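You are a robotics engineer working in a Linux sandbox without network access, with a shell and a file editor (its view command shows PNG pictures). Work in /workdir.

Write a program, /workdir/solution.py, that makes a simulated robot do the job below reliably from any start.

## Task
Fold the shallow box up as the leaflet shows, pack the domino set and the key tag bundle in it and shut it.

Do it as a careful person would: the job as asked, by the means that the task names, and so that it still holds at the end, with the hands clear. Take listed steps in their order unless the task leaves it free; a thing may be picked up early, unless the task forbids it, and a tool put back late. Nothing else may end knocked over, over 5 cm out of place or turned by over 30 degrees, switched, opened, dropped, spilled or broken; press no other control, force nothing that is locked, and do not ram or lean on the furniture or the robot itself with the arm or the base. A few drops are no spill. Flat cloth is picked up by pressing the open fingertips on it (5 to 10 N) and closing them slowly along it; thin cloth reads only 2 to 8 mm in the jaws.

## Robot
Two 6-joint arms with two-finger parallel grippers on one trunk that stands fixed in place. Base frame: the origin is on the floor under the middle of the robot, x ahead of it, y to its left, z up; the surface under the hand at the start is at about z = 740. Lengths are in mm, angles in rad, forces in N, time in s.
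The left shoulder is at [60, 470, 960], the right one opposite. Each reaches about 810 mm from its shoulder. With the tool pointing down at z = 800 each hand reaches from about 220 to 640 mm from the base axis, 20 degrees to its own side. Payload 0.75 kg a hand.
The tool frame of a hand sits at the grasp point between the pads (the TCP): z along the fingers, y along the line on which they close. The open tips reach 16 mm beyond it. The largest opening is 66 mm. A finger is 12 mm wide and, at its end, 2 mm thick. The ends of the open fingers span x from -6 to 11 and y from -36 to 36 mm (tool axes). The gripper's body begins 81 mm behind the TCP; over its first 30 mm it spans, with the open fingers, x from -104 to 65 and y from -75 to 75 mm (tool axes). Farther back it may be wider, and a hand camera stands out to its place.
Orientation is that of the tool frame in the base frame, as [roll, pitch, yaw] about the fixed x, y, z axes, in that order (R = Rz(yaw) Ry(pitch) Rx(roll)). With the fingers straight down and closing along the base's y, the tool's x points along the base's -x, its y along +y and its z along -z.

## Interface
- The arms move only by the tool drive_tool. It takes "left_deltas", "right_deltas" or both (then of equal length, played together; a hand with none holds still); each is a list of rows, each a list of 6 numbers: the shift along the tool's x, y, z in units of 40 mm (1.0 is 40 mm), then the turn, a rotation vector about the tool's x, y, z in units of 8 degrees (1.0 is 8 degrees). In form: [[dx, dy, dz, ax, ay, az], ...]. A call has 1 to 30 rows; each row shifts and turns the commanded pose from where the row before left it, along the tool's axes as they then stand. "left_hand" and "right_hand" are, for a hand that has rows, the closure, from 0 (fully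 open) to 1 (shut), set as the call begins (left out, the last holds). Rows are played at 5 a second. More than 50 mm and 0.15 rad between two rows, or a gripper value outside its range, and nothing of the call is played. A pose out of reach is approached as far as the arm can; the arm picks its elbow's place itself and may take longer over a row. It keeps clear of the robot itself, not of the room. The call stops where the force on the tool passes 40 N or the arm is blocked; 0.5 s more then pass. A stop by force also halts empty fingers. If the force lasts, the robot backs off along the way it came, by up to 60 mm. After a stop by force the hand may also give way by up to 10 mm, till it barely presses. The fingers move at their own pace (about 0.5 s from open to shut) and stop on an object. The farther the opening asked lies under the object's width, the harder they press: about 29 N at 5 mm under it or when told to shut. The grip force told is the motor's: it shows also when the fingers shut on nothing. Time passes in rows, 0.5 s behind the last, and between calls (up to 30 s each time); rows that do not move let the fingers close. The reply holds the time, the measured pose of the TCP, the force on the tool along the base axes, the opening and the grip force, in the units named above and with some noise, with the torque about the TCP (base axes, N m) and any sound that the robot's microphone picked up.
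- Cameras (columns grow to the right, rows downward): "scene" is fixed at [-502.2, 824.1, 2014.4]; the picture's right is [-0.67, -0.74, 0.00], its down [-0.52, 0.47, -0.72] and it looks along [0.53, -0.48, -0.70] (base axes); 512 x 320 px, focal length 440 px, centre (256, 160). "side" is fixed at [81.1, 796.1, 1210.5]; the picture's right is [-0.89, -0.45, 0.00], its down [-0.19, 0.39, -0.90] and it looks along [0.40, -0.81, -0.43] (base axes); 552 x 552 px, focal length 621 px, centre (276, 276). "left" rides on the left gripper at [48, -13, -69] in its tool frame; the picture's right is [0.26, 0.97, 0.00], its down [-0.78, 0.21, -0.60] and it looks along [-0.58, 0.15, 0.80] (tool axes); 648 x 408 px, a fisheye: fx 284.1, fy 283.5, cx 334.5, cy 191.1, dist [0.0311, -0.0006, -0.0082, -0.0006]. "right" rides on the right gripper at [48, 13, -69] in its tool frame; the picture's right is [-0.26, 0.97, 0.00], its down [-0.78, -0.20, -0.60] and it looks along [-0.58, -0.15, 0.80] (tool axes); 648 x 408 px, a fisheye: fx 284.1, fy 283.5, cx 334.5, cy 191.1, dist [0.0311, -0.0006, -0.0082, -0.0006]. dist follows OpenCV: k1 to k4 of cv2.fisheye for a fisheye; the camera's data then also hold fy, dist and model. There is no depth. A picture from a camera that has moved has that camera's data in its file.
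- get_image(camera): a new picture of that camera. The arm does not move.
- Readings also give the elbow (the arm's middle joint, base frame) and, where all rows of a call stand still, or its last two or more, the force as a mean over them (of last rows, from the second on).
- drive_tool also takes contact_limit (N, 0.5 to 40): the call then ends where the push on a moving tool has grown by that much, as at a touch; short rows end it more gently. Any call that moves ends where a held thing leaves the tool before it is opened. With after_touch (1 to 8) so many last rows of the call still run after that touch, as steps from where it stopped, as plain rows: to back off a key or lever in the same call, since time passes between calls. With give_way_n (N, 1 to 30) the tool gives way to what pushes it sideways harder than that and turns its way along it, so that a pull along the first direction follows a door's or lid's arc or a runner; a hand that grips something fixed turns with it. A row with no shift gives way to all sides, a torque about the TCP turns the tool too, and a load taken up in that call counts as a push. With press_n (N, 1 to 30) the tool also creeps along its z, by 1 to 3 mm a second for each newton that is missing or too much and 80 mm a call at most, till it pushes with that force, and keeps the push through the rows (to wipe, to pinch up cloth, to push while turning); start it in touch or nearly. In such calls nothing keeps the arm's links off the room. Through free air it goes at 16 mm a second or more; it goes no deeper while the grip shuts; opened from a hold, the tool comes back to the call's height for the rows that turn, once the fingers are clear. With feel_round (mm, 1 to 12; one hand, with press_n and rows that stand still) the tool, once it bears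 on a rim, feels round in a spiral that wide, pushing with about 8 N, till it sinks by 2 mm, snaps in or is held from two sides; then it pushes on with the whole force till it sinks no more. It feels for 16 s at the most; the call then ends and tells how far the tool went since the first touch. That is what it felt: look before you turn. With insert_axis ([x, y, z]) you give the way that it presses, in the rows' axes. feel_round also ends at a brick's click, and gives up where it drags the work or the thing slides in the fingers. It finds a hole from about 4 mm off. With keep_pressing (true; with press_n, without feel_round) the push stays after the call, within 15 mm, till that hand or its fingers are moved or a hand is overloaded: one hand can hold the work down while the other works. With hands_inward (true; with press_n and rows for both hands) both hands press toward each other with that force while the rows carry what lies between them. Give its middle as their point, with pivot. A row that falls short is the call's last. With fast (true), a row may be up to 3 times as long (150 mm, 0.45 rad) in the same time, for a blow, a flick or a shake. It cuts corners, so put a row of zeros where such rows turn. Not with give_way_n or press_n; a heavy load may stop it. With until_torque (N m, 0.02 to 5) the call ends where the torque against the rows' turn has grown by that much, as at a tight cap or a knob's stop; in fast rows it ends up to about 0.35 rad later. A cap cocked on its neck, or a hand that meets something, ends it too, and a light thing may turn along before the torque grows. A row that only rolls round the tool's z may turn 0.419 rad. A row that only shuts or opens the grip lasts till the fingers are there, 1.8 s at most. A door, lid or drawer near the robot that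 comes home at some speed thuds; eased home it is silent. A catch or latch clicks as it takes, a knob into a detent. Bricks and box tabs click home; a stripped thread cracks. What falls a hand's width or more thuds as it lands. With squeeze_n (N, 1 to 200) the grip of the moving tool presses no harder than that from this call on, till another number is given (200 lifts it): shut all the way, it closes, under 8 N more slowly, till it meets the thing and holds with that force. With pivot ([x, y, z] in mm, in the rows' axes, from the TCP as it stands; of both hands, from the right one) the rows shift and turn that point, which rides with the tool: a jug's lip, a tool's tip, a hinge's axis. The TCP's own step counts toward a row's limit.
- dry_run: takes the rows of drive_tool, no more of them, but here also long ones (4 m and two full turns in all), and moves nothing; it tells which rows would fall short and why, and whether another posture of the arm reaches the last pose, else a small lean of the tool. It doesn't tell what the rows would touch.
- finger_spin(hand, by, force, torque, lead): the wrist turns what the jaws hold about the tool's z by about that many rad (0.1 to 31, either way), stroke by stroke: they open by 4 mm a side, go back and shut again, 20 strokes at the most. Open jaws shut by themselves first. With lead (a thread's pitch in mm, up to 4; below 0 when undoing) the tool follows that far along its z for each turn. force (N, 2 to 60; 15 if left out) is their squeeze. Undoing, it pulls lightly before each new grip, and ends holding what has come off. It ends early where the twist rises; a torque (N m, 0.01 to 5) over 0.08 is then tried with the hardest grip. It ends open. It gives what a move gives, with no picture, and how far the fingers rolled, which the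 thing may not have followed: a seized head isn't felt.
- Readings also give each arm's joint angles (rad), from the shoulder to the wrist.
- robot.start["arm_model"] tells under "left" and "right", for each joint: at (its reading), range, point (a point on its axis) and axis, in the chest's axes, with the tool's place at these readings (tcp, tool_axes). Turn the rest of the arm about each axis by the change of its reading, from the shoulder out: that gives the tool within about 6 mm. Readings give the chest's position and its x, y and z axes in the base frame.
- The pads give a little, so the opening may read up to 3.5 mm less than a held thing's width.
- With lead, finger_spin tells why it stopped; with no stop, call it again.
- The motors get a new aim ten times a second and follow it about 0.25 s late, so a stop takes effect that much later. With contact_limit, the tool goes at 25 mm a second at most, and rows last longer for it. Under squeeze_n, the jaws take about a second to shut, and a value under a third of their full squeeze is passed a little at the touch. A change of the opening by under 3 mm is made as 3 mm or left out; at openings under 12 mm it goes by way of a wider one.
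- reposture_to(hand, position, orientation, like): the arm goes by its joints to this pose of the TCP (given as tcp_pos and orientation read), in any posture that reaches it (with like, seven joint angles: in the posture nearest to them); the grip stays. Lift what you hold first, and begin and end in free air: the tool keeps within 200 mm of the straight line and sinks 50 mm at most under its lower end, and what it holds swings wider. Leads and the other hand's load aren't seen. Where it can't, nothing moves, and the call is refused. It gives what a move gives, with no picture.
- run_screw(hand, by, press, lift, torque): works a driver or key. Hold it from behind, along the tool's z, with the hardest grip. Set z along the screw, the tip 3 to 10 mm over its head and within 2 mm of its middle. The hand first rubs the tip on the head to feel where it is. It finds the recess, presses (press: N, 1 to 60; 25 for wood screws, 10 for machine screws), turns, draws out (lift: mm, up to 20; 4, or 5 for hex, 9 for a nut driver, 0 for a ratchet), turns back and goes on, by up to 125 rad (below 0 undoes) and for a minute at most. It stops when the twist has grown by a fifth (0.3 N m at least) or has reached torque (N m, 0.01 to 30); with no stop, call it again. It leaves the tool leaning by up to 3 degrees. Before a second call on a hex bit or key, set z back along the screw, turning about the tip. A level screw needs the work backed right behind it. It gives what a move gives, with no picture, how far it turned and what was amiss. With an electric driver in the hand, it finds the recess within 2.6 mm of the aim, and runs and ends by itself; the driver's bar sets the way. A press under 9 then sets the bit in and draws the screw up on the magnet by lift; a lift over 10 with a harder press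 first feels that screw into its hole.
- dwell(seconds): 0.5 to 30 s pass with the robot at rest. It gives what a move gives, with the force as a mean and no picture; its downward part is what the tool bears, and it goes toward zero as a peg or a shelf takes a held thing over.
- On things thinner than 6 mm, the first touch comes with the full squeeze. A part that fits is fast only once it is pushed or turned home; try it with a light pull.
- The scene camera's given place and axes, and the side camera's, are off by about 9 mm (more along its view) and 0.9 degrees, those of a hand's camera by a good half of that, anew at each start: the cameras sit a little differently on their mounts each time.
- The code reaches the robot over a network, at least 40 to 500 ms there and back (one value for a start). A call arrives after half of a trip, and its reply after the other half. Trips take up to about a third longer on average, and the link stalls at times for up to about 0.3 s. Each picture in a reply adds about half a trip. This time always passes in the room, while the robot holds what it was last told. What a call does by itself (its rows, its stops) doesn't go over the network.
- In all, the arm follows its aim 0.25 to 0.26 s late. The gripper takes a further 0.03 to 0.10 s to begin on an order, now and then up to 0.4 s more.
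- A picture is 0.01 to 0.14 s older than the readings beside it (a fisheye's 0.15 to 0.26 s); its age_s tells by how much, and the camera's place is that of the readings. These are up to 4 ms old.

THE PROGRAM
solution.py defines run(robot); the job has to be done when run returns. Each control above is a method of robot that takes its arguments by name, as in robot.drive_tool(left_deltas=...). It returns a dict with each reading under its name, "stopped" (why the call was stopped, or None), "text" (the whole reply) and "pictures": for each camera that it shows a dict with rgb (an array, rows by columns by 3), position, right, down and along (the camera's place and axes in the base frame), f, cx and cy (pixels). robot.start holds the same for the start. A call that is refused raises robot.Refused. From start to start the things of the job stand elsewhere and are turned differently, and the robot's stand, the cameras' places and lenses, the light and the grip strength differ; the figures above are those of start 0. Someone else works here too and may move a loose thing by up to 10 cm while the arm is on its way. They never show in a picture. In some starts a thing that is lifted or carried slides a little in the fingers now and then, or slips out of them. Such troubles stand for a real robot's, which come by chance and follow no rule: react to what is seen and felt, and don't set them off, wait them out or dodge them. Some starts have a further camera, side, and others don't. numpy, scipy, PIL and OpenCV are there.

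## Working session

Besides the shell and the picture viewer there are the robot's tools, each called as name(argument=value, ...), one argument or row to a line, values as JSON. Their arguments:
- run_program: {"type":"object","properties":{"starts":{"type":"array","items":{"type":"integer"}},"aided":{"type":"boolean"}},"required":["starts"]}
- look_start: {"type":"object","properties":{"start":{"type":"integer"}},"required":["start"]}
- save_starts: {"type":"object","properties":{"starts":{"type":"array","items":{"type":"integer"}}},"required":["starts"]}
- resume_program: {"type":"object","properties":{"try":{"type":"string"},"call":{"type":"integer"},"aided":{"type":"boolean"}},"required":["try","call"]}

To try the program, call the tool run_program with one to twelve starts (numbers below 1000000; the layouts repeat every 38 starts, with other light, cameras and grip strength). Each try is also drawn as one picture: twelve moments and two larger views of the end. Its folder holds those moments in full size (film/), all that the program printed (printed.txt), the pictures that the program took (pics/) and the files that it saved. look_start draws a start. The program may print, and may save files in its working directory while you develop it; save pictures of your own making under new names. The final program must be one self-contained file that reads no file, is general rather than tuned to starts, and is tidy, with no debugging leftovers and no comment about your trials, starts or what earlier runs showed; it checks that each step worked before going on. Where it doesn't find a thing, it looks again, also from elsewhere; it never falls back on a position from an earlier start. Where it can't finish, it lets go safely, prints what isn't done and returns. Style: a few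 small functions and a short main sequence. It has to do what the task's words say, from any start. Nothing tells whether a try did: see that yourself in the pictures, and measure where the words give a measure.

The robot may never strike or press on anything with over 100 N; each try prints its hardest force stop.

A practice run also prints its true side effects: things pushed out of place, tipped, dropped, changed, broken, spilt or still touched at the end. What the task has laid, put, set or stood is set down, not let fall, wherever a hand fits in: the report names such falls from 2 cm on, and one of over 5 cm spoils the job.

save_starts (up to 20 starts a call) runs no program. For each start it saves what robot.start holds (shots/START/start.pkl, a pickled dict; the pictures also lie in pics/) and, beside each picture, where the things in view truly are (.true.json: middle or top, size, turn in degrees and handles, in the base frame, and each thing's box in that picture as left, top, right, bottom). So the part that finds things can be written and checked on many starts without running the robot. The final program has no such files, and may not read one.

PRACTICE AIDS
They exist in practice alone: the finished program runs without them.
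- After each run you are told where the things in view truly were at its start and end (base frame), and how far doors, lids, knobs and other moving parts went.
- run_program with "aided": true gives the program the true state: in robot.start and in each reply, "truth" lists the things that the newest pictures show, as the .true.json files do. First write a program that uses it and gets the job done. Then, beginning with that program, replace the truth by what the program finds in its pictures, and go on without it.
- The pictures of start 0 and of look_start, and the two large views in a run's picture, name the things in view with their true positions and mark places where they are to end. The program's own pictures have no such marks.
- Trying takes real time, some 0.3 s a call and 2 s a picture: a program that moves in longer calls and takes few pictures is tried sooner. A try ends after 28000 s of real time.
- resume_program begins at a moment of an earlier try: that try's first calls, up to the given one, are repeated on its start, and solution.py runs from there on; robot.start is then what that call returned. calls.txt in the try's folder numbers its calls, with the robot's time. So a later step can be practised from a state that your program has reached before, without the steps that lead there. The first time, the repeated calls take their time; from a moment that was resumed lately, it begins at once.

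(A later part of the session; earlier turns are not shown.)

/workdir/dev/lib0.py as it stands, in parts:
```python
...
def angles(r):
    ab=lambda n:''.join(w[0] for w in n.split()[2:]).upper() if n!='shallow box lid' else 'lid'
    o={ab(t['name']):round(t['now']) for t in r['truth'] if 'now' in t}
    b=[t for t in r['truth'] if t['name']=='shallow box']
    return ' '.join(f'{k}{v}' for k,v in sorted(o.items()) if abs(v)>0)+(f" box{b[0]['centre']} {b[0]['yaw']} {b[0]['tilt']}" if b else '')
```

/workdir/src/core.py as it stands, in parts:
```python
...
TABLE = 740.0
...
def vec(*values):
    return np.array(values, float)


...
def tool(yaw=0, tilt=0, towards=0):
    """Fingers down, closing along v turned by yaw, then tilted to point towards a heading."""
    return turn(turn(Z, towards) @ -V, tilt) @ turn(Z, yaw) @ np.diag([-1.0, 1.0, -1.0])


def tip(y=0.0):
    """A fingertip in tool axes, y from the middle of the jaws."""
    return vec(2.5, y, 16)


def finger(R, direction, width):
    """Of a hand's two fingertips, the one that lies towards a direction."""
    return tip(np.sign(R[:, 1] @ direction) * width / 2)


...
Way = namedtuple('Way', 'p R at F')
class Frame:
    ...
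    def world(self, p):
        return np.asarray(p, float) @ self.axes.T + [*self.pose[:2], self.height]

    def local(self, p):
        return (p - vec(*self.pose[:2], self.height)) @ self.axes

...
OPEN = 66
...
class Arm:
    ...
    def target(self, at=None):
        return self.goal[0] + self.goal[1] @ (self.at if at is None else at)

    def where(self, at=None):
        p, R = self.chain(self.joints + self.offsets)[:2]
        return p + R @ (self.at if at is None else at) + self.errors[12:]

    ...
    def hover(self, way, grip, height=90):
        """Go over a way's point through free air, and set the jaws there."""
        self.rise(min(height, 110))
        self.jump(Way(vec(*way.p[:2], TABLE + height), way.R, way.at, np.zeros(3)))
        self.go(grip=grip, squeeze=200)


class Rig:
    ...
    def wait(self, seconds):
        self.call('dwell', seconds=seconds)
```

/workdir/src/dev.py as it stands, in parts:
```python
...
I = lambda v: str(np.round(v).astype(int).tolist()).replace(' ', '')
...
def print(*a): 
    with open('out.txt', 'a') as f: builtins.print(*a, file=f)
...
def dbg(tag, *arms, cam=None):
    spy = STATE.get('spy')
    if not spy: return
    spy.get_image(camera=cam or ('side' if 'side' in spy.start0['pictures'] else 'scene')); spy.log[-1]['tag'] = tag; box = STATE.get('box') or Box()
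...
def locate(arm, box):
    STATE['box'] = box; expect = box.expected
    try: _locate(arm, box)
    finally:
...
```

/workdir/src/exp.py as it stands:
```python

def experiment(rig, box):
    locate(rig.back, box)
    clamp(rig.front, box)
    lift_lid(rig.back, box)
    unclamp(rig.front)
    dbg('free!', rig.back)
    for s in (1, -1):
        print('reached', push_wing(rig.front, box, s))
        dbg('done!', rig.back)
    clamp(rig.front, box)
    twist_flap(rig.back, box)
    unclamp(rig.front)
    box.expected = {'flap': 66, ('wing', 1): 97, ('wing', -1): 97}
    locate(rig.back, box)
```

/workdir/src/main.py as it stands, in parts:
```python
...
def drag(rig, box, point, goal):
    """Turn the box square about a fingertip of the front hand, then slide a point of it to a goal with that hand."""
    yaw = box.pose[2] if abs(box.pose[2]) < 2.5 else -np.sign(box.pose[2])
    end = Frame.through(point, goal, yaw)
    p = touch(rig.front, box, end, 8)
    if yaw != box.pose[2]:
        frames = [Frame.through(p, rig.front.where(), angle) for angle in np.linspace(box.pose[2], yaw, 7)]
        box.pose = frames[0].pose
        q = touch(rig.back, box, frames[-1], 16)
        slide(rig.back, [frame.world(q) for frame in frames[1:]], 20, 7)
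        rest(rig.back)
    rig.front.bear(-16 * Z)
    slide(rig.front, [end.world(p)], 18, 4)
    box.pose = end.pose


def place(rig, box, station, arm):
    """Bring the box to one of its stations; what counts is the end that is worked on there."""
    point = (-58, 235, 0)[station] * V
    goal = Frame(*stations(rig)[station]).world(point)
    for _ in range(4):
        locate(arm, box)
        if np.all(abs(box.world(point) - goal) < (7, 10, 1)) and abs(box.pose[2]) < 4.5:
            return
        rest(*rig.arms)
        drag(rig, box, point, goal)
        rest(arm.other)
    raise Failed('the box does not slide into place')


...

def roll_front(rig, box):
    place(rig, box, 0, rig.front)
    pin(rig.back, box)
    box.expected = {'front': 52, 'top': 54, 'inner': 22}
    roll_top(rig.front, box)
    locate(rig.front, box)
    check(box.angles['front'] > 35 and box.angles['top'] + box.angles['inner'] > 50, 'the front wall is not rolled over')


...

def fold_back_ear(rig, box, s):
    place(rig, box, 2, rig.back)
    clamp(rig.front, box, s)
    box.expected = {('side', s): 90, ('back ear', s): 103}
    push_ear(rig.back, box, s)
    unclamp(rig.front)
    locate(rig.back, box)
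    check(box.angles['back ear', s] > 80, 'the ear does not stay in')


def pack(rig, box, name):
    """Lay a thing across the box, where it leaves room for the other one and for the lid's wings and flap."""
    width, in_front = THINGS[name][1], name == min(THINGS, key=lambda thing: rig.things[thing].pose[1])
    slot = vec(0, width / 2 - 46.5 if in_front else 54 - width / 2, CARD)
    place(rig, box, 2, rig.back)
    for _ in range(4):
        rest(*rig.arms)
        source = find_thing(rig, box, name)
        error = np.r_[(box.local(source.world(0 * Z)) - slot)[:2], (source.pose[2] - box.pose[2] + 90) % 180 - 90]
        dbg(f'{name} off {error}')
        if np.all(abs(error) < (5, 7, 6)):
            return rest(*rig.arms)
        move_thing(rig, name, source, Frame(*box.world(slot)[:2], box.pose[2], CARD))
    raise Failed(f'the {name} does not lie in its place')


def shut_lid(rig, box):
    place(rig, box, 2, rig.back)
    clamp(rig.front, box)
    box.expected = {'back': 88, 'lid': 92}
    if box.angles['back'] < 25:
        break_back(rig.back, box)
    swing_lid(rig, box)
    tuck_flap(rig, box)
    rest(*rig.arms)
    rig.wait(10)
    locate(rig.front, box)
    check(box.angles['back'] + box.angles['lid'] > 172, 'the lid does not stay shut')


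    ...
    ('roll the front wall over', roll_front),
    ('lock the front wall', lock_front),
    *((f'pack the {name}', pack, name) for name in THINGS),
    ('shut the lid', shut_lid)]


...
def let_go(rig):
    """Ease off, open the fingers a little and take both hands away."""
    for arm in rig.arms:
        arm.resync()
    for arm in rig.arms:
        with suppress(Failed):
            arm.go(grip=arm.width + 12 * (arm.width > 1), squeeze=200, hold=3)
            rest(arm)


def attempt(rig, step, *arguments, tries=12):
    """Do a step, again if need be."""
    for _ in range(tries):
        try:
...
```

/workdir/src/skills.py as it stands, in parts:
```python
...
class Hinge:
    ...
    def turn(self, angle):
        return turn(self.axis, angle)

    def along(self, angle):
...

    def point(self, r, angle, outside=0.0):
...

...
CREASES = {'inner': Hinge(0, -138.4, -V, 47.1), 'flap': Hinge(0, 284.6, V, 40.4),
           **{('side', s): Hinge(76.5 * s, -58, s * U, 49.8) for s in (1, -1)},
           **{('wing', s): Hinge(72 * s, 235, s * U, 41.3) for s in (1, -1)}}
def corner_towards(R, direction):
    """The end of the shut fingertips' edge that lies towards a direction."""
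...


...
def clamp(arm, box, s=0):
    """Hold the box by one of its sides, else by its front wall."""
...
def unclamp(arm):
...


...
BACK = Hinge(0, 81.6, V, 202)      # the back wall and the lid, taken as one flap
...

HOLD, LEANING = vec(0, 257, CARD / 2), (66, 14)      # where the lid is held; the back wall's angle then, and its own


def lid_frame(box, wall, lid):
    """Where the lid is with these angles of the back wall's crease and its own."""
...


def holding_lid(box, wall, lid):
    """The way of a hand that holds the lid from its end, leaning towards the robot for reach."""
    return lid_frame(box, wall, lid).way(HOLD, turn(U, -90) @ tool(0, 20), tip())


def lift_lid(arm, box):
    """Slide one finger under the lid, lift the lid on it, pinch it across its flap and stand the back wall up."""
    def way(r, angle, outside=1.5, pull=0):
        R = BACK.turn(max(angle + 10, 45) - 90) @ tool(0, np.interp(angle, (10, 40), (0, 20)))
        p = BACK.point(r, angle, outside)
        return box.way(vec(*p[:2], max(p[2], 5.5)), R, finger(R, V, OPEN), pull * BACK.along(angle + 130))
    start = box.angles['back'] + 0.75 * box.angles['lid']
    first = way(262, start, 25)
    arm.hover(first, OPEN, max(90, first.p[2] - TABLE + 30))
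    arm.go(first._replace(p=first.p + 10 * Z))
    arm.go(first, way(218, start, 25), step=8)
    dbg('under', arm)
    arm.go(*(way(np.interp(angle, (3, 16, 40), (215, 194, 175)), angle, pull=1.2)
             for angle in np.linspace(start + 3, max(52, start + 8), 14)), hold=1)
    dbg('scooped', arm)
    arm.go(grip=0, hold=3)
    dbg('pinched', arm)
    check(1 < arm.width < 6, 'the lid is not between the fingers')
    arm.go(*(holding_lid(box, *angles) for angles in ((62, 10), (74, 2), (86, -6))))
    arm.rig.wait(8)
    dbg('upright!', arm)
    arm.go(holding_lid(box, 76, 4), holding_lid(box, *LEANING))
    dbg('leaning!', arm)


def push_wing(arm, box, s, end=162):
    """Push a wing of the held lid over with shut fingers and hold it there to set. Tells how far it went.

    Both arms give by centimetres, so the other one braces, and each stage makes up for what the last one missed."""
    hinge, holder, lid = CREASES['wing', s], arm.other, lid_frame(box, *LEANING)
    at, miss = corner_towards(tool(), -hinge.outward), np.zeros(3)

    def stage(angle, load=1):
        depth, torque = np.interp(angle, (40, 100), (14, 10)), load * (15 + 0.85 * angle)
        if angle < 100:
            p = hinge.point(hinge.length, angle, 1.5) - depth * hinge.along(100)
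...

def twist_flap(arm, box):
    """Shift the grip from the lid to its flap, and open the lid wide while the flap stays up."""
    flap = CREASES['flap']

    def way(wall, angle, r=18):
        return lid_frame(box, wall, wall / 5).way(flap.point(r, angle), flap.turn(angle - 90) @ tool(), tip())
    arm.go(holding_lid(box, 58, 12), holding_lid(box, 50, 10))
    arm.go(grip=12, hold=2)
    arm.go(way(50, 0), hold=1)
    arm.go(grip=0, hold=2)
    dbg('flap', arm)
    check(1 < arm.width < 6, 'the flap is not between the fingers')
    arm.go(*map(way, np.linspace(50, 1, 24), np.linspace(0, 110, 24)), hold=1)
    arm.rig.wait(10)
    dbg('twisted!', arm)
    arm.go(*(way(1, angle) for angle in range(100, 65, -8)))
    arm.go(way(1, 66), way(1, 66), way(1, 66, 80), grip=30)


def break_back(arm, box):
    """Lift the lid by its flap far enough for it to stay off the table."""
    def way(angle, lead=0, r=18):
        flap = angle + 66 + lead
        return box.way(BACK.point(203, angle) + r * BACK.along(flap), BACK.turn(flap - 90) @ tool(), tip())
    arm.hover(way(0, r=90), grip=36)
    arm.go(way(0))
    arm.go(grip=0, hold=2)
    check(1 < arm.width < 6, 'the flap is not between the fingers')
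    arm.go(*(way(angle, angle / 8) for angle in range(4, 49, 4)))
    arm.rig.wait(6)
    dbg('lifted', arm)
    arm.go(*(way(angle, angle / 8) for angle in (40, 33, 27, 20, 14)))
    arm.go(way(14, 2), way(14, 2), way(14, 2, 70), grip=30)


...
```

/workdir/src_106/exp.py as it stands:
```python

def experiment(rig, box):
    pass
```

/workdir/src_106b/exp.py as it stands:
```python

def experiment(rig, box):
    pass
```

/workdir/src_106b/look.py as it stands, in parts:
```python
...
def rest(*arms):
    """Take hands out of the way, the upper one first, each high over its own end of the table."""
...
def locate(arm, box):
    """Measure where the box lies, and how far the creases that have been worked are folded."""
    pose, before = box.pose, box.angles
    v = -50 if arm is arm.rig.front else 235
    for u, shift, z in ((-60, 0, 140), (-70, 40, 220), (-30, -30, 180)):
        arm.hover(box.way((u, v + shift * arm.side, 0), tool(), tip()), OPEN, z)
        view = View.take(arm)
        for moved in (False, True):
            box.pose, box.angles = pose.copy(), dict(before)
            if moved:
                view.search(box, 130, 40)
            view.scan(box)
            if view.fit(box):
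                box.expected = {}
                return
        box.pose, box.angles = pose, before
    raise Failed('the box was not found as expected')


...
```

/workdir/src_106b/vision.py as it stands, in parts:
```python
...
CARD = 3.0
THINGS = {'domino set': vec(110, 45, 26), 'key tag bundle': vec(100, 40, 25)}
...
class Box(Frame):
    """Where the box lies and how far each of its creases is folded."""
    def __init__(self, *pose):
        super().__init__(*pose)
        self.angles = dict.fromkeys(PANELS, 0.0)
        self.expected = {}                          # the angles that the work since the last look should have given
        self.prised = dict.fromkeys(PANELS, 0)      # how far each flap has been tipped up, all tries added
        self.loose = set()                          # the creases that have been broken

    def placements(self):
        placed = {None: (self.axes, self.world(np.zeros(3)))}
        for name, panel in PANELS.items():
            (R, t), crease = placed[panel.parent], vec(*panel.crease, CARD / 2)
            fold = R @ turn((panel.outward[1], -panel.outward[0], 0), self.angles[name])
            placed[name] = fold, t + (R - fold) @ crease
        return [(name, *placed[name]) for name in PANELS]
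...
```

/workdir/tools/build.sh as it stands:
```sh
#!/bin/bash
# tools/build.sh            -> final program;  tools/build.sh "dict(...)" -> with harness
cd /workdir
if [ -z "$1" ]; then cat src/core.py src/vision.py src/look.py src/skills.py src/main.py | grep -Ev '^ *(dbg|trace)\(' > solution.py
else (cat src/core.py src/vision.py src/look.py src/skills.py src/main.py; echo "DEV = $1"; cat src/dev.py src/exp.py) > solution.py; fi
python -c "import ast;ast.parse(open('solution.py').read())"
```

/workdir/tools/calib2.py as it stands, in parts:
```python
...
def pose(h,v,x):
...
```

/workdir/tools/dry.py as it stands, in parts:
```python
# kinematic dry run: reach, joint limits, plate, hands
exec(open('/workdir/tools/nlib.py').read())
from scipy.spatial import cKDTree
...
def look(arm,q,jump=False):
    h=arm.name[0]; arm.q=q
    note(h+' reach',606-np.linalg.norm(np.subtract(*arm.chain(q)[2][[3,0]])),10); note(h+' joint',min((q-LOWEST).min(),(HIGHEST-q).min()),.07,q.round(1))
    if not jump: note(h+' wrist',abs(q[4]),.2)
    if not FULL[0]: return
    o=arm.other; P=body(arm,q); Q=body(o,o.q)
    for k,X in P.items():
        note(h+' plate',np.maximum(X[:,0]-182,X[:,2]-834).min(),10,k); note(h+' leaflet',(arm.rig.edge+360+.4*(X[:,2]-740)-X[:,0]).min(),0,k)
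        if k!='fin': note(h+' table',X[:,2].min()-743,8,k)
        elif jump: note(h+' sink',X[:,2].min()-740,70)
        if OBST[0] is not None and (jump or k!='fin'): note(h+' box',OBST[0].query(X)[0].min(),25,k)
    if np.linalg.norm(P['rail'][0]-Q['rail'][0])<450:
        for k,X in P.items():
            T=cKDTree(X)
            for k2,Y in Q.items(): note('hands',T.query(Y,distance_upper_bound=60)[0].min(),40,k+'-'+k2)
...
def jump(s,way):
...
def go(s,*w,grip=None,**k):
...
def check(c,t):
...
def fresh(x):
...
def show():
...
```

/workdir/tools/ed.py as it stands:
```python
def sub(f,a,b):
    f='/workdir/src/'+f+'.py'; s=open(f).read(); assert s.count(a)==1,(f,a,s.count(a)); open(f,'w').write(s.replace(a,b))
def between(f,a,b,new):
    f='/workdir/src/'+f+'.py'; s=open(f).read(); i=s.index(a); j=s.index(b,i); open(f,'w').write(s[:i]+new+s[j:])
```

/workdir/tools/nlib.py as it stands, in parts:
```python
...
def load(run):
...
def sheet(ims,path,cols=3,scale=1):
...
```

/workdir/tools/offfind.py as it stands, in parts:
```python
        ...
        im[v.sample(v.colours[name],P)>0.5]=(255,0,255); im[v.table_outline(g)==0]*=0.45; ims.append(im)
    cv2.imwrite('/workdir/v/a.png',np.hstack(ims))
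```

View /workdir/runs/109_start2041/film.png

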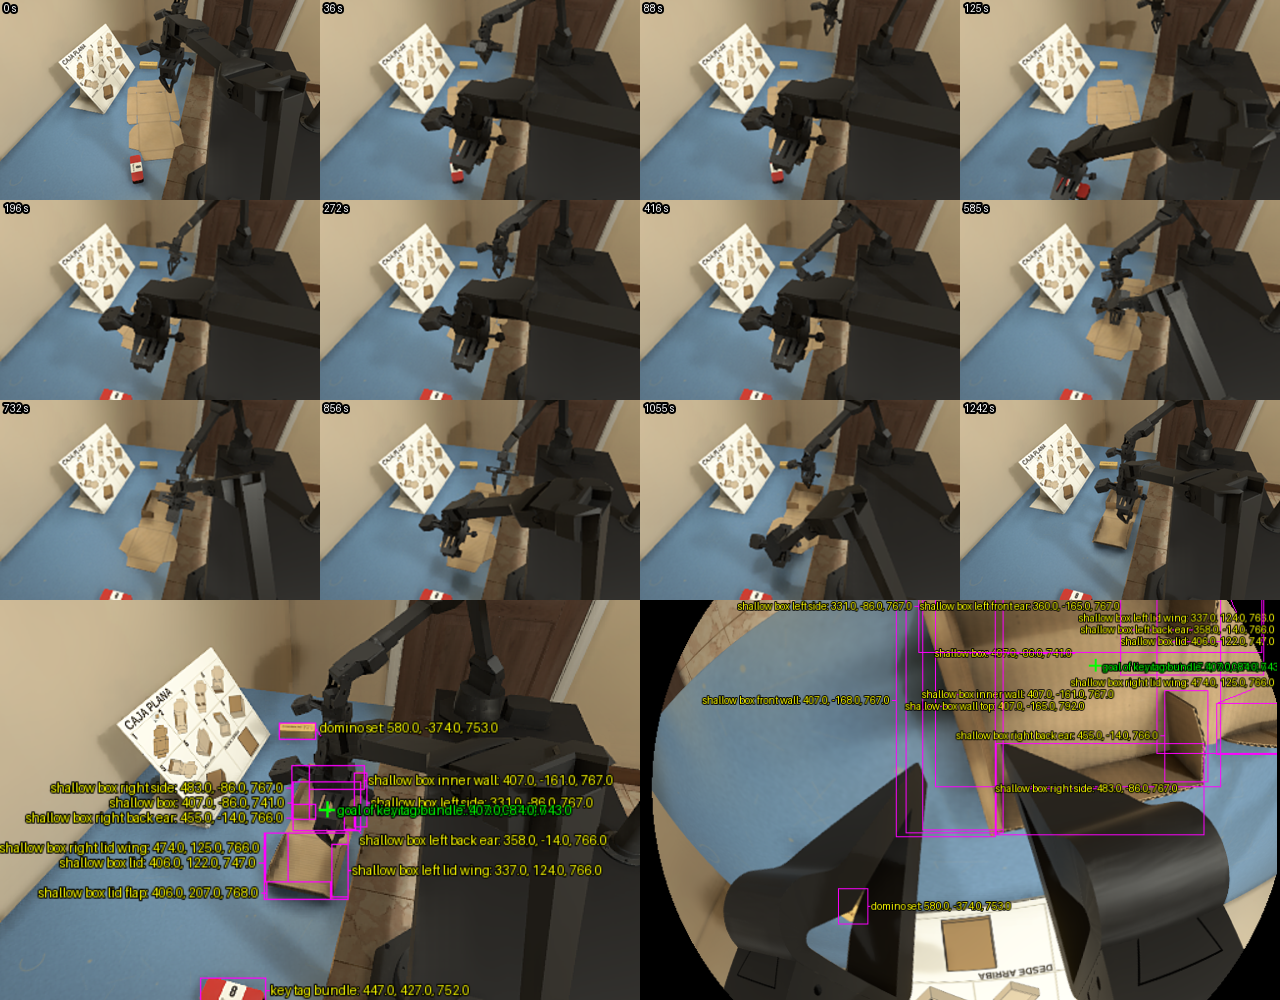

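```bash
cd /workdir
cat > /tmp/e5.py <<'EOF'
exec(open('tools/ed.py').read())
between('skills','def holding_lid(','def twist_flap(','''def holding_lid(box, wall, lid):
    """The way of a hand that holds the lid from its end, leaning towards the robot for reach."""
    return lid_frame(box, wall, lid).way(box.held, turn(U, -90) @ tool(0, 24), tip())


def lift_lid(arm, box):
    """Slide one finger under the lid, lift the lid on it, pinch it across its flap and stand the back wall up."""
    def way(r, angle, outside=1.5):
        R = BACK.turn(max(angle + 10, 45) - 90) @ tool(0, np.interp(angle, (10, 40), (0, 24)))
        p = BACK.point(r, angle, outside)
        return box.way(vec(*p[:2], max(p[2], 5.5)), R, finger(R, V, OPEN))
    start = box.opening
    first = way(262, start, 20)
    arm.hover(first, OPEN, max(90, first.p[2] - TABLE + 30))
    arm.go(first._replace(p=first.p + 10 * Z))
    arm.go(first, way(205, start, 20), step=8)
    dbg('under', arm)
    arm.go(*(way(np.interp(angle, (3, 12, 40), (201, 190, 175)), angle)
             for angle in np.linspace(start + 3, max(52, start + 8), 14)), hold=1)
    dbg('scooped', arm)
    arm.go(grip=0, hold=3)
    dbg('pinched', arm)
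    check(1 < arm.width < 6, 'the lid is not between the fingers')
    box.held = vec(box.local(arm.where())[0], 257, CARD / 2)
    arm.go(*(holding_lid(box, *angles) for angles in ((62, 10), (72, 5), (82, 0))))
    arm.rig.wait(3)
    dbg('upright!', arm)
    arm.go(holding_lid(box, *LEANING))


def push_wing(arm, box, s, end=162):
    """Push a wing of the held lid over with shut fingers and hold it there to set.

    Both arms give by centimetres, so the holding one braces, and each move makes up for what the last one missed."""
    hinge, holder, lid = CREASES['wing', s], arm.other, lid_frame(box, *LEANING)
    at, miss = corner_towards(tool(), -hinge.outward), lid.local(holder.where()) - box.held

    def push(angle, load=1):
        lean, depth = np.interp(angle, (60, 120), (0, 20)), np.interp(angle, (40, 120), (14, 11))
        p = hinge.point(hinge.length, angle, 1.5) - depth * hinge.along(max(angle, 103 + lean))
        F = load * (min(0.6 + angle / 70, 1.9) * hinge.along(angle + 90) - max(0, 2.6 - angle / 35) * hinge.along(angle))
        for _ in range(4):
            holder.go(lid.way(box.held, F=-F))
            arm.go(lid.way(p + miss, hinge.turn(lean) @ tool(), F=F), step=10, hold=1)
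            felt = lid.local(arm.where()) - lid.local(holder.where()) + box.held
            miss[:] += 0.7 * (p - felt)
            dbg(f'w{angle:.0f} felt {hinge.angle(felt):.0f} e{I(felt - p)} m{I(miss)} h{I(lid.local(holder.where()) - box.held)}')
            if np.linalg.norm((p - felt)[::2]) < (5 if angle < end else 3):
                break
        return hinge.angle(felt)
    outside, start = hinge.point(hinge.length + 12, 0), box.angles['wing', s]
    arm.jump(lid.way(outside + 90 * Z, tool(), at))
    arm.go(lid.way(outside + miss), grip=0)
    push(start, 0)
    reached = [push(angle) for angle in np.linspace(start + 5, end, 10)][-1]
    check(reached > end - 10, 'the wing does not fold over')
    arm.rig.wait(10)
    dbg('held')
    holder.go(lid.way(box.held))
    arm.go(*(lid.way(hinge.point(hinge.length - 9, angle, 3)) for angle in (140, 120, 100, 75)),
           lid.way(outside + 90 * Z, tool()))
    dbg('done!', holder)


''')
sub('skills',"HOLD, LEANING = vec(0, 257, CARD / 2), (66, 14)      # where the lid is held; the back wall's angle then, and its own\n","LEANING = 66, 14      # the angles of the back wall and of the lid on it while the wings are folded\n")
sub('skills','''    arm.hover(way(0, r=90), grip=36)
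    arm.go(way(0))
''','''    arm.hover(way(box.opening, r=90), grip=36, height=90 + 3.5 * box.opening)
    arm.go(way(box.opening))
''')
sub('skills','for angle in range(4, 49, 4)))','for angle in np.linspace(box.opening + 4, 48, 12)))')
sub('vision','''        self.loose = set()                          # the creases that have been broken
''','''        self.loose = set()                          # the creases that have been broken
        self.held = None                            # the point of the lid that was last pinched

    @property
    def opening(self):
        """The angle by which the lid's end stands off the table."""
        return max(0, self.angles['back'] + 0.75 * self.angles['lid'])
''')
sub('look','''    v = -50 if arm is arm.rig.front else 235
''','''    lid_up = max(before['back'], box.expected.get('back', 0)) > 15
    v, clearance = (-50, 0) if arm is arm.rig.front else (235, 110 * lid_up)
''')
sub('look','tool(), tip()), OPEN, z)','tool(), tip()), OPEN, z + clearance)')
sub('main','''        if np.all(abs(box.world(point) - goal) < (7, 10, 1)) and abs(box.pose[2]) < 4.5:
''','''        if np.all(abs(box.world(point) - goal) < (7, 10, 1)) and abs(box.pose[2]) < 4.5 or box.opening > 25:
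''')
sub('main','''    """Bring the box to one of its stations; what counts is the end that is worked on there."""''',
'''    """Bring the box to one of its stations, unless its lid is up. What counts is the end that is worked on there."""''')
sub('main','''def fold_back_ear(rig, box, s):''','''def raise_back(rig, box):
    """Stand the back wall and the lid up. The back hand keeps hold of the lid."""
    place(rig, box, 0, rig.back)
    clamp(rig.front, box)
    box.expected = {'back': 46, 'lid': 5, 'flap': 15}
    lift_lid(rig.back, box)
    unclamp(rig.front)


def fold_wings_and_flap(rig, box):
    """Fold the raised lid's wings and flap in. The lid is left wide open for packing."""
    wings = {('wing', s): 97 for s in (1, -1)}
    if not 1 < rig.back.width < 6:
        raise_back(rig, box)
    for wing in wings:
        if box.angles[wing] <= 88:
            box.expected[wing] = wings[wing]
            push_wing(rig.front, box, wing[1])
    clamp(rig.front, box)
    twist_flap(rig.back, box)
    unclamp(rig.front)
    box.angles.update(back=2, lid=0, flap=10)
    box.expected.update(back=2, lid=0, flap=65)
    locate(rig.back, box)
    check(box.angles['flap'] > 50 and min(map(box.angles.get, wings)) > 88, 'the wings and the flap do not stay in')


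def fold_back_ear(rig, box, s):''')
sub('main','''    ('lock the front wall', lock_front),
''','''    ('lock the front wall', lock_front),
    ('raise the back wall and the lid', raise_back),
    ('fold the wings and the flap in', fold_wings_and_flap),
''')
sub('main','''            arm.go(grip=arm.width + 12 * (arm.width > 1), squeeze=200, hold=3)
            rest(arm)
''','''            arm.go(grip=arm.width + 12 * (arm.width > 1), squeeze=200, hold=3)
            fingers = arm.goal[1][:, 2]
            for _ in range(3 * (arm.target()[2] > TABLE + 110 and fingers[2] > -0.97)):      # draw off the raised lid
                arm.go(Way(arm.target() - 30 * fingers, None, None, np.zeros(3)))
        with suppress(Failed):
            rest(arm)
''')
sub('main',"    if box.angles['back'] < 25:\n        break_back","    if box.opening < 25:\n        break_back")
s=open('src/main.py').read()
i=s.index('def fold_back_ear'); j=s.index('def pack('); f=s[i:j]; s=s[:i]+s[j:]; k=s.index('def roll_front'); open('src/main.py','w').write(s[:k]+f+s[k:])
open('src/exp.py','w').write('''
def experiment(rig, box):
    raise_back(rig, box)
    box.expected['wing', 1] = 97
    push_wing(rig.front, box, 1)
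    print('LET GO'); let_go(rig); dbg('let go!')
    fold_wings_and_flap(rig, box)
    print('AGAIN'); let_go(rig); box.angles['wing', -1] = 85
    fold_wings_and_flap(rig, box)
    for name in THINGS: attempt(rig, pack, box, name, tries=2)
    shut_lid(rig, box)
''')
EOF
python /tmp/e5.py; cat > /tmp/t1.py <<'EOF'
exec(open('/workdir/tools/dry.py').read())
place=lambda r,b,st,a: locate(a,b)
for x,y in ((448,-137),(448,-157),(402,-78),(395,-98)):
  for back in (0,46):
    r=fresh(x); b=Box(x,y,0); print(x,y,back); b.angles.update({('wing',1):25,('wing',-1):25,'back':back})
    try: raise_back(r,b); fold_wings_and_flap(r,b)
    except Failed as e: print(e)
    show()
EOF
python /tmp/t1.py;  tools/build.sh "dict(resume=('108_start2041',771), exp=1)"
```

```text
448 -137 0
   push hands 34.0 fin-fin
   push_wing hands 34.0 fin-fin
448 -137 46
   push hands 34.0 fin-fin
   push_wing hands 34.0 fin-fin
448 -157 0
   lift_lid l reach 8.0 
   push hands 34.0 fin-fin
   push_wing hands 34.0 fin-fin
448 -157 46
   lift_lid l reach 8.0 
   push hands 34.0 fin-fin
   push_wing hands 34.0 fin-fin
402 -78 0
   lift_lid l wrist 0.16 
   push hands 34.0 fin-fin
   push_wing hands 34.0 fin-fin
402 -78 46
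   push hands 34.0 fin-fin
   push_wing hands 34.0 fin-fin
395 -98 0
the left hand cannot reach [395. 110. 863.]
   lift_lid l wrist 0.12 
395 -98 46
   push hands 34.0 fin-fin
   push_wing hands 34.0 fin-fin
```

```bash
cd /workdir; cat > /tmp/e6.py <<'EOF'
exec(open('tools/ed.py').read())
sub('skills','tool(0, np.interp(angle, (10, 40), (0, 24)))','tool(0, np.interp(angle, (45, 62), (0, 24)))')
sub('skills','np.linspace(start + 3, max(52, start + 8), 14)','np.linspace(start + 3, 62, 16)')
sub('skills','arm.go(*(holding_lid(box, *angles) for angles in ((62, 10), (72, 5), (82, 0))))','arm.go(holding_lid(box, 72, 5), holding_lid(box, 82, 0))')
EOF
python /tmp/e6.py; sed -i 's/(448,-157),(402,-78),(395,-98))/(448,-157),(434,-137),(402,-78),(395,-98),(395,-75),(417,-110))/; s/note(h+. wrist.,abs(q\[4\]),.2)//' /tmp/t1.py; sed -i "s/abs(q\[4\]),.2)/abs(q[4]),.3)/" tools/dry.py; python /tmp/t1.py | grep -v fin-fin;  tools/build.sh "dict(resume=('108_start2041',771), exp=1)"
```

```text
448 -137 0
448 -137 46
448 -157 0
   lift_lid l reach 8.0 
448 -157 46
   lift_lid l reach 8.0 
434 -137 0
434 -137 46
402 -78 0
   twist_flap l wrist 0.29 
402 -78 46
   twist_flap l wrist 0.29 
395 -98 0
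395 -98 46
395 -75 0
   twist_flap l wrist 0.28 
395 -75 46
   twist_flap l wrist 0.28 
417 -110 0
417 -110 46
```

resume_program(
  try="108_start2041",
  call=771,
  aided=true,
)

```text
start 2041: the program ran to its end; ended at 1170 s after 115 calls; force stops 0; side effects: flat box front is still touched; flat box inner is still touched; flat box lid is still touched; flat box flap is still touched; picture: runs/110_start2041/film.png
truly, at the start (base frame, mm): shallow box middle [467.0, -60.0, 741.0], turned 20.0 degrees; domino set middle [580.0, -374.0, 753.0], turned 11.0 degrees; shallow box inside top [467.0, -59.0, 743.0], turned 20.0 degrees; key tag bundle middle [419.0, 309.0, 752.0], turned 116.0 degrees; shallow box left front ear middle [409.0, -196.0, 741.0], turned to -0.0 degrees (shut 90.0, open 0.0); shallow box left lid wing middle [308.0, 106.0, 741.0], turned to 0.0 degrees (shut 90.0, open 0.0); shallow box lid middle [395.0, 135.0, 741.0], turned to 0.0 degrees (shut 90.0, open 0.0); shallow box left side middle [372.0, -96.0, 741.0], turned to -0.0 degrees (shut 90.0, open 0.0); shallow box lid flap middle [361.0, 226.0, 741.0], turned to 0.0 degrees (shut 90.0, open 0.0); shallow box left back ear middle [335.0, 4.0, 741.0], turned to 0.0 degrees (shut 90.0, open 0.0); shallow box back wall middle [430.0, 40.0, 741.0], turned to -0.0 degrees (shut 90.0, open 0.0); shallow box front wall middle [504.0, -161.0, 741.0], turned to -0.0 degrees (shut 90.0, open 0.0); shallow box wall top middle [514.0, -187.0, 741.0], turned to -0.0 degrees (shut 90.0, open 0.0); shallow box inner wall middle [524.0, -213.0, 741.0], turned to 0.0 degrees (shut 90.0, open 0.0); shallow box right lid wing middle [479.0, 170.0, 741.0], turned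 to 0.0 degrees (shut 90.0, open 0.0); shallow box right back ear middle [525.0, 74.0, 741.0], turned to 0.0 degrees (shut 90.0, open 0.0)
truly, at the end (base frame, mm): shallow box middle [402.0, -206.0, 742.0], turned 0.0 degrees; domino set middle [580.0, -374.0, 753.0], turned 11.0 degrees; shallow box inside top [402.0, -204.0, 743.0], turned 0.0 degrees; key tag bundle middle [447.0, 427.0, 752.0], turned 180.0 degrees; shallow box wall top middle [401.0, -284.0, 792.0], turned to 89.5 degrees (shut 90.0, open 0.0); shallow box inner wall middle [401.0, -281.0, 767.0], turned to 91.1 degrees (shut 90.0, open 0.0); shallow box front wall middle [401.0, -287.0, 767.0], turned to 89.9 degrees (shut 90.0, open 0.0); shallow box lid flap middle [403.0, -57.0, 954.0], turned to 7.7 degrees (shut 90.0, open 0.0); shallow box right front ear middle [448.0, -284.0, 766.0], turned to 89.6 degrees (shut 90.0, open 0.0); shallow box left front ear middle [354.0, -284.0, 767.0], turned to 89.6 degrees (shut 90.0, open 0.0); shallow box lid middle [403.0, -83.0, 861.0], turned to 4.0 degrees (shut 90.0, open 0.0); shallow box right lid wing middle [473.0, -101.0, 870.0], turned to 93.3 degrees (shut 90.0, open 0.0); shallow box left lid wing middle [314.0, -91.0, 867.0], turned to 32.0 degrees (shut 90.0, open 0.0); shallow box right side middle [478.0, -206.0, 767.0], turned to 90.7 degrees (shut 90.0, open 0.0); shallow box left side middle [325.0, -205.0, 767.0], turned to 90.0 degrees (shut 90.0, open 0.0); shallow box right back ear middle [451.0, -134.0, 766.0], turned to 102.4 degrees (shut 90.0, open 0.0)
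truly, parts that move: shallow box left front ear turns from 90 (shut) to 0 (open) degrees: -0 at the start, -0 to 89.6 on the way, 89.6 at the end; shallow box left lid wing turns from 90 (shut) to 0 (open) degrees: 0 at the start, 0 to 32.1 on the way, 32 at the end; shallow box lid turns from 90 (shut) to 0 (open) degrees: 0 at the start, -0.6 to 12.8 on the way, 4 at the end; shallow box left side turns from 90 (shut) to 0 (open) degrees: -0 at the start, -0 to 90 on the way, 90 at the end; shallow box lid flap turns from 90 (shut) to 0 (open) degrees: 0 at the start, 0 to 30.9 on the way, 7.7 at the end; shallow box left back ear turns from 90 (shut) to 0 (open) degrees: 0 at the start, 0 to 102.8 on the way, 102.6 at the end; shallow box back wall turns from 90 (shut) to 0 (open) degrees: -0 at the start, -0.1 to 75.6 on the way, 30.2 at the end; shallow box front wall turns from 90 (shut) to 0 (open) degrees: -0 at the start, -0 to 90.4 on the way, 89.9 at the end
FAILED 885 the left hand cannot reach [401 -96 915]
886 failed r[1,-79,25] e[1,-1,-1] F[-1,-1,15] w8 l[0,135,169] e[0,10,-2] F[-2,5,0] w2  
real 366
```

```bash
cd /workdir; cut -c1-190 runs/110_start2041/out.txt; cat > /tmp/t2.py <<'EOF'
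exec(open('/workdir/tools/nlib.py').read())
d=pickle.load(open('/workdir/runs/110_start2041/log.pkl','rb'))
ims=[]
for e in d['log']:
    if 'pic' in e and (e['n']>845 or e['cam'] in('left','right')):
        im=np.ascontiguousarray(e['pic']['rgb'][...,::-1]); im=im if e['cam']!='scene' else im[60:260,120:440].copy(); im=cv2.resize(im,(648,408)); cv2.putText(im,f"{e['n']} {e.get('tag','')}",(5,22),0,.7,(255,255,255),2); ims.append(im)
sheet(ims[:12],'/workdir/v/a.png',3,.7)
EOF
python /tmp/t2.py
```

```text
776 at [400.9 -84.6 0.9] | d[-0.1 0.4 0.2] FW89 IW90 LBE103 LF26 LLW32 LS90 RBE103 RLW27 RS91 WT89
781 clamp r[1,-77,26] e[1,1,0] F[1,1,7] w8  
787 under l[1,288,6] e[1,1,1] F[-2,2,1] w66  LF31 lid2
789 scooped l[0,168,155] e[0,2,-1] F[-2,3,0] w66  BW50 LF27 lid13
791 pinched l[1,168,156] e[1,3,1] F[-1,2,1] w2  BW65 LF8 lid7
794 upright! l[2,107,175] e[1,1,0] F[-3,4,0] w2 d[-0.1 0.4 0.2] BW76
802 w29 felt 10 e[2,-5,0] m[-1,4,-1] h[0,2,-1]  BW67 LF11 lid10
805 w34 felt 20 e[-1,-4,4] m[-1,7,-3] h[2,2,-2]  RLW35
808 w49 felt 28 e[3,-4,0] m[-3,9,-4] h[0,2,-1]  RLW43
811 w63 felt 41 e[5,-4,0] m[-7,12,-3] h[-2,3,1]  RLW52
814 w63 felt 44 e[4,-4,1] m[-9,14,-4] h[-2,4,1]  RLW54
817 w77 felt 61 e[4,-2,3] m[-12,16,-6] h[-2,4,1]  RLW70 lid8
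820 w91 felt 96 e[-7,1,0] m[-7,15,-7] h[3,6,-1]  RLW101
823 w91 felt 98 e[-8,4,-1] m[-1,12,-6] h[5,7,-2]  
826 w91 felt 96 e[-7,4,-2] m[3,9,-5] h[6,7,-3]  
829 w91 felt 89 e[-4,4,-2] m[6,6,-3] h[6,7,-3]  RLW97
832 w105 felt 92 e[4,0,-2] m[3,6,-2] h[3,7,-2]  LF9 RLW100
835 w119 felt 109 e[6,0,-1] m[-1,6,-2] h[1,6,-1]  RLW112
838 w119 felt 118 e[1,1,-2] m[-2,5,0] h[-1,6,1]  RLW119
841 w134 felt 121 e[6,-1,3] m[-6,6,-2] h[-2,6,2]  RLW122
844 w134 felt 133 e[1,-2,-1] m[-7,7,-1] h[-2,7,2]  RLW132
847 w148 felt 147 e[2,-1,-1] m[-9,8,-1] h[-3,7,3]  RLW146
850 w162 felt 163 e[0,0,-1] m[-9,8,0] h[-3,7,4]  RLW161
852 held  RLW164
855 done! l[1,126,178] e[0,2,8] F[1,0,0] w2 d[-0.1 -3.6 -0.8] RLW93
LET GO
866 let go! d[0.9 117.4 0.2] BW30 LF19 lid0
870 at [401.9 -201.6 0.3] back=32 lid=-2 flap=19 w+=31 | d[1.8 0.3 -0.4] RFE90
875 clamp r[1,-79,26] e[1,-1,0] F[1,0,5] w8  
881 under l[-1,268,88] e[-1,-1,1] F[-1,2,1] w66  
883 scooped l[-1,165,158] e[-1,0,3] F[-1,4,-1] w66  lid4
885 pinched l[0,166,159] e[0,1,3] F[-2,5,0] w2  LF8
FAILED 885 the left hand cannot reach [401 -96 915]
886 failed r[1,-79,25] e[1,-1,-1] F[-1,-1,15] w8 l[0,135,169] e[0,10,-2] F[-2,5,0] w2  
real 366
```

View /workdir/v/a.png

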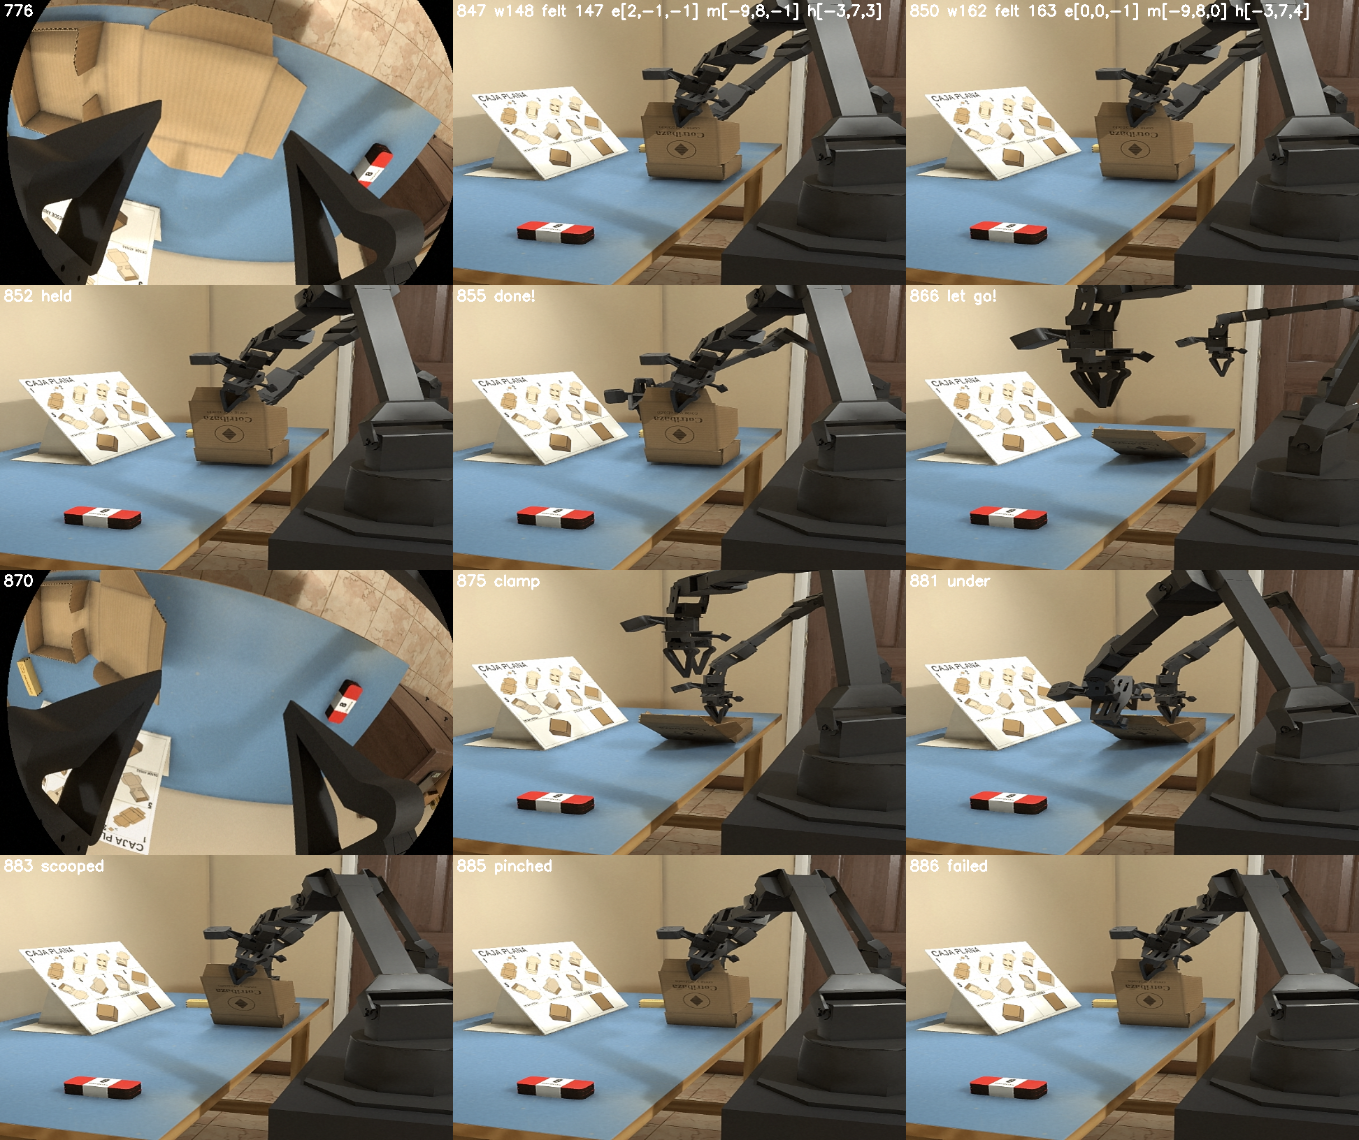

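```bash
cd /workdir
cat > /tmp/e7.py <<'EOF'
exec(open('tools/ed.py').read())
sub('main','''    """Bring the box to one of its stations, unless its lid is up. What counts is the end that is worked on there."""''',
'''    """Bring the box to one of its stations; what counts is the end that is worked on there."""''')
sub('main','''        if np.all(abs(box.world(point) - goal) < (7, 10, 1)) and abs(box.pose[2]) < 4.5 or box.opening > 25:
''','''        if np.all(abs(box.world(point) - goal) < (7, 10, 1)) and (abs(box.pose[2]) < 4.5 or box.opening > 15):
''')
sub('main','''    """Turn the box square about a fingertip of the front hand, then slide a point of it to a goal with that hand."""
    yaw = box.pose[2] if abs(box.pose[2]) < 2.5 else -np.sign(box.pose[2])
''','''    """Turn the box square about a fingertip of the front hand, then slide a point of it to a goal with that hand.

    The other hand does the turning by the lid, so only while that lies flat."""
    yaw = box.pose[2] if abs(box.pose[2]) < 2.5 or box.opening > 15 else -np.sign(box.pose[2])
''')
sub('skills','''    holder.go(lid.way(box.held))
    arm.go(*(lid.way(hinge.point(hinge.length - 9, angle, 3)) for angle in (140, 120, 100, 75)),
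           lid.way(outside + 90 * Z, tool()))
''','''    for angle, load in ((145, 0.7), (128, 0.45), (112, 0.2), (90, 0)):
        push(angle, load)
    arm.go(lid.way(outside + 50 * Z, tool()), lid.way(outside + 90 * Z))
''')
EOF
python /tmp/e7.py; tools/build.sh "dict(resume=('108_start2041',771), exp=1)"
```

```text
(no output)
```

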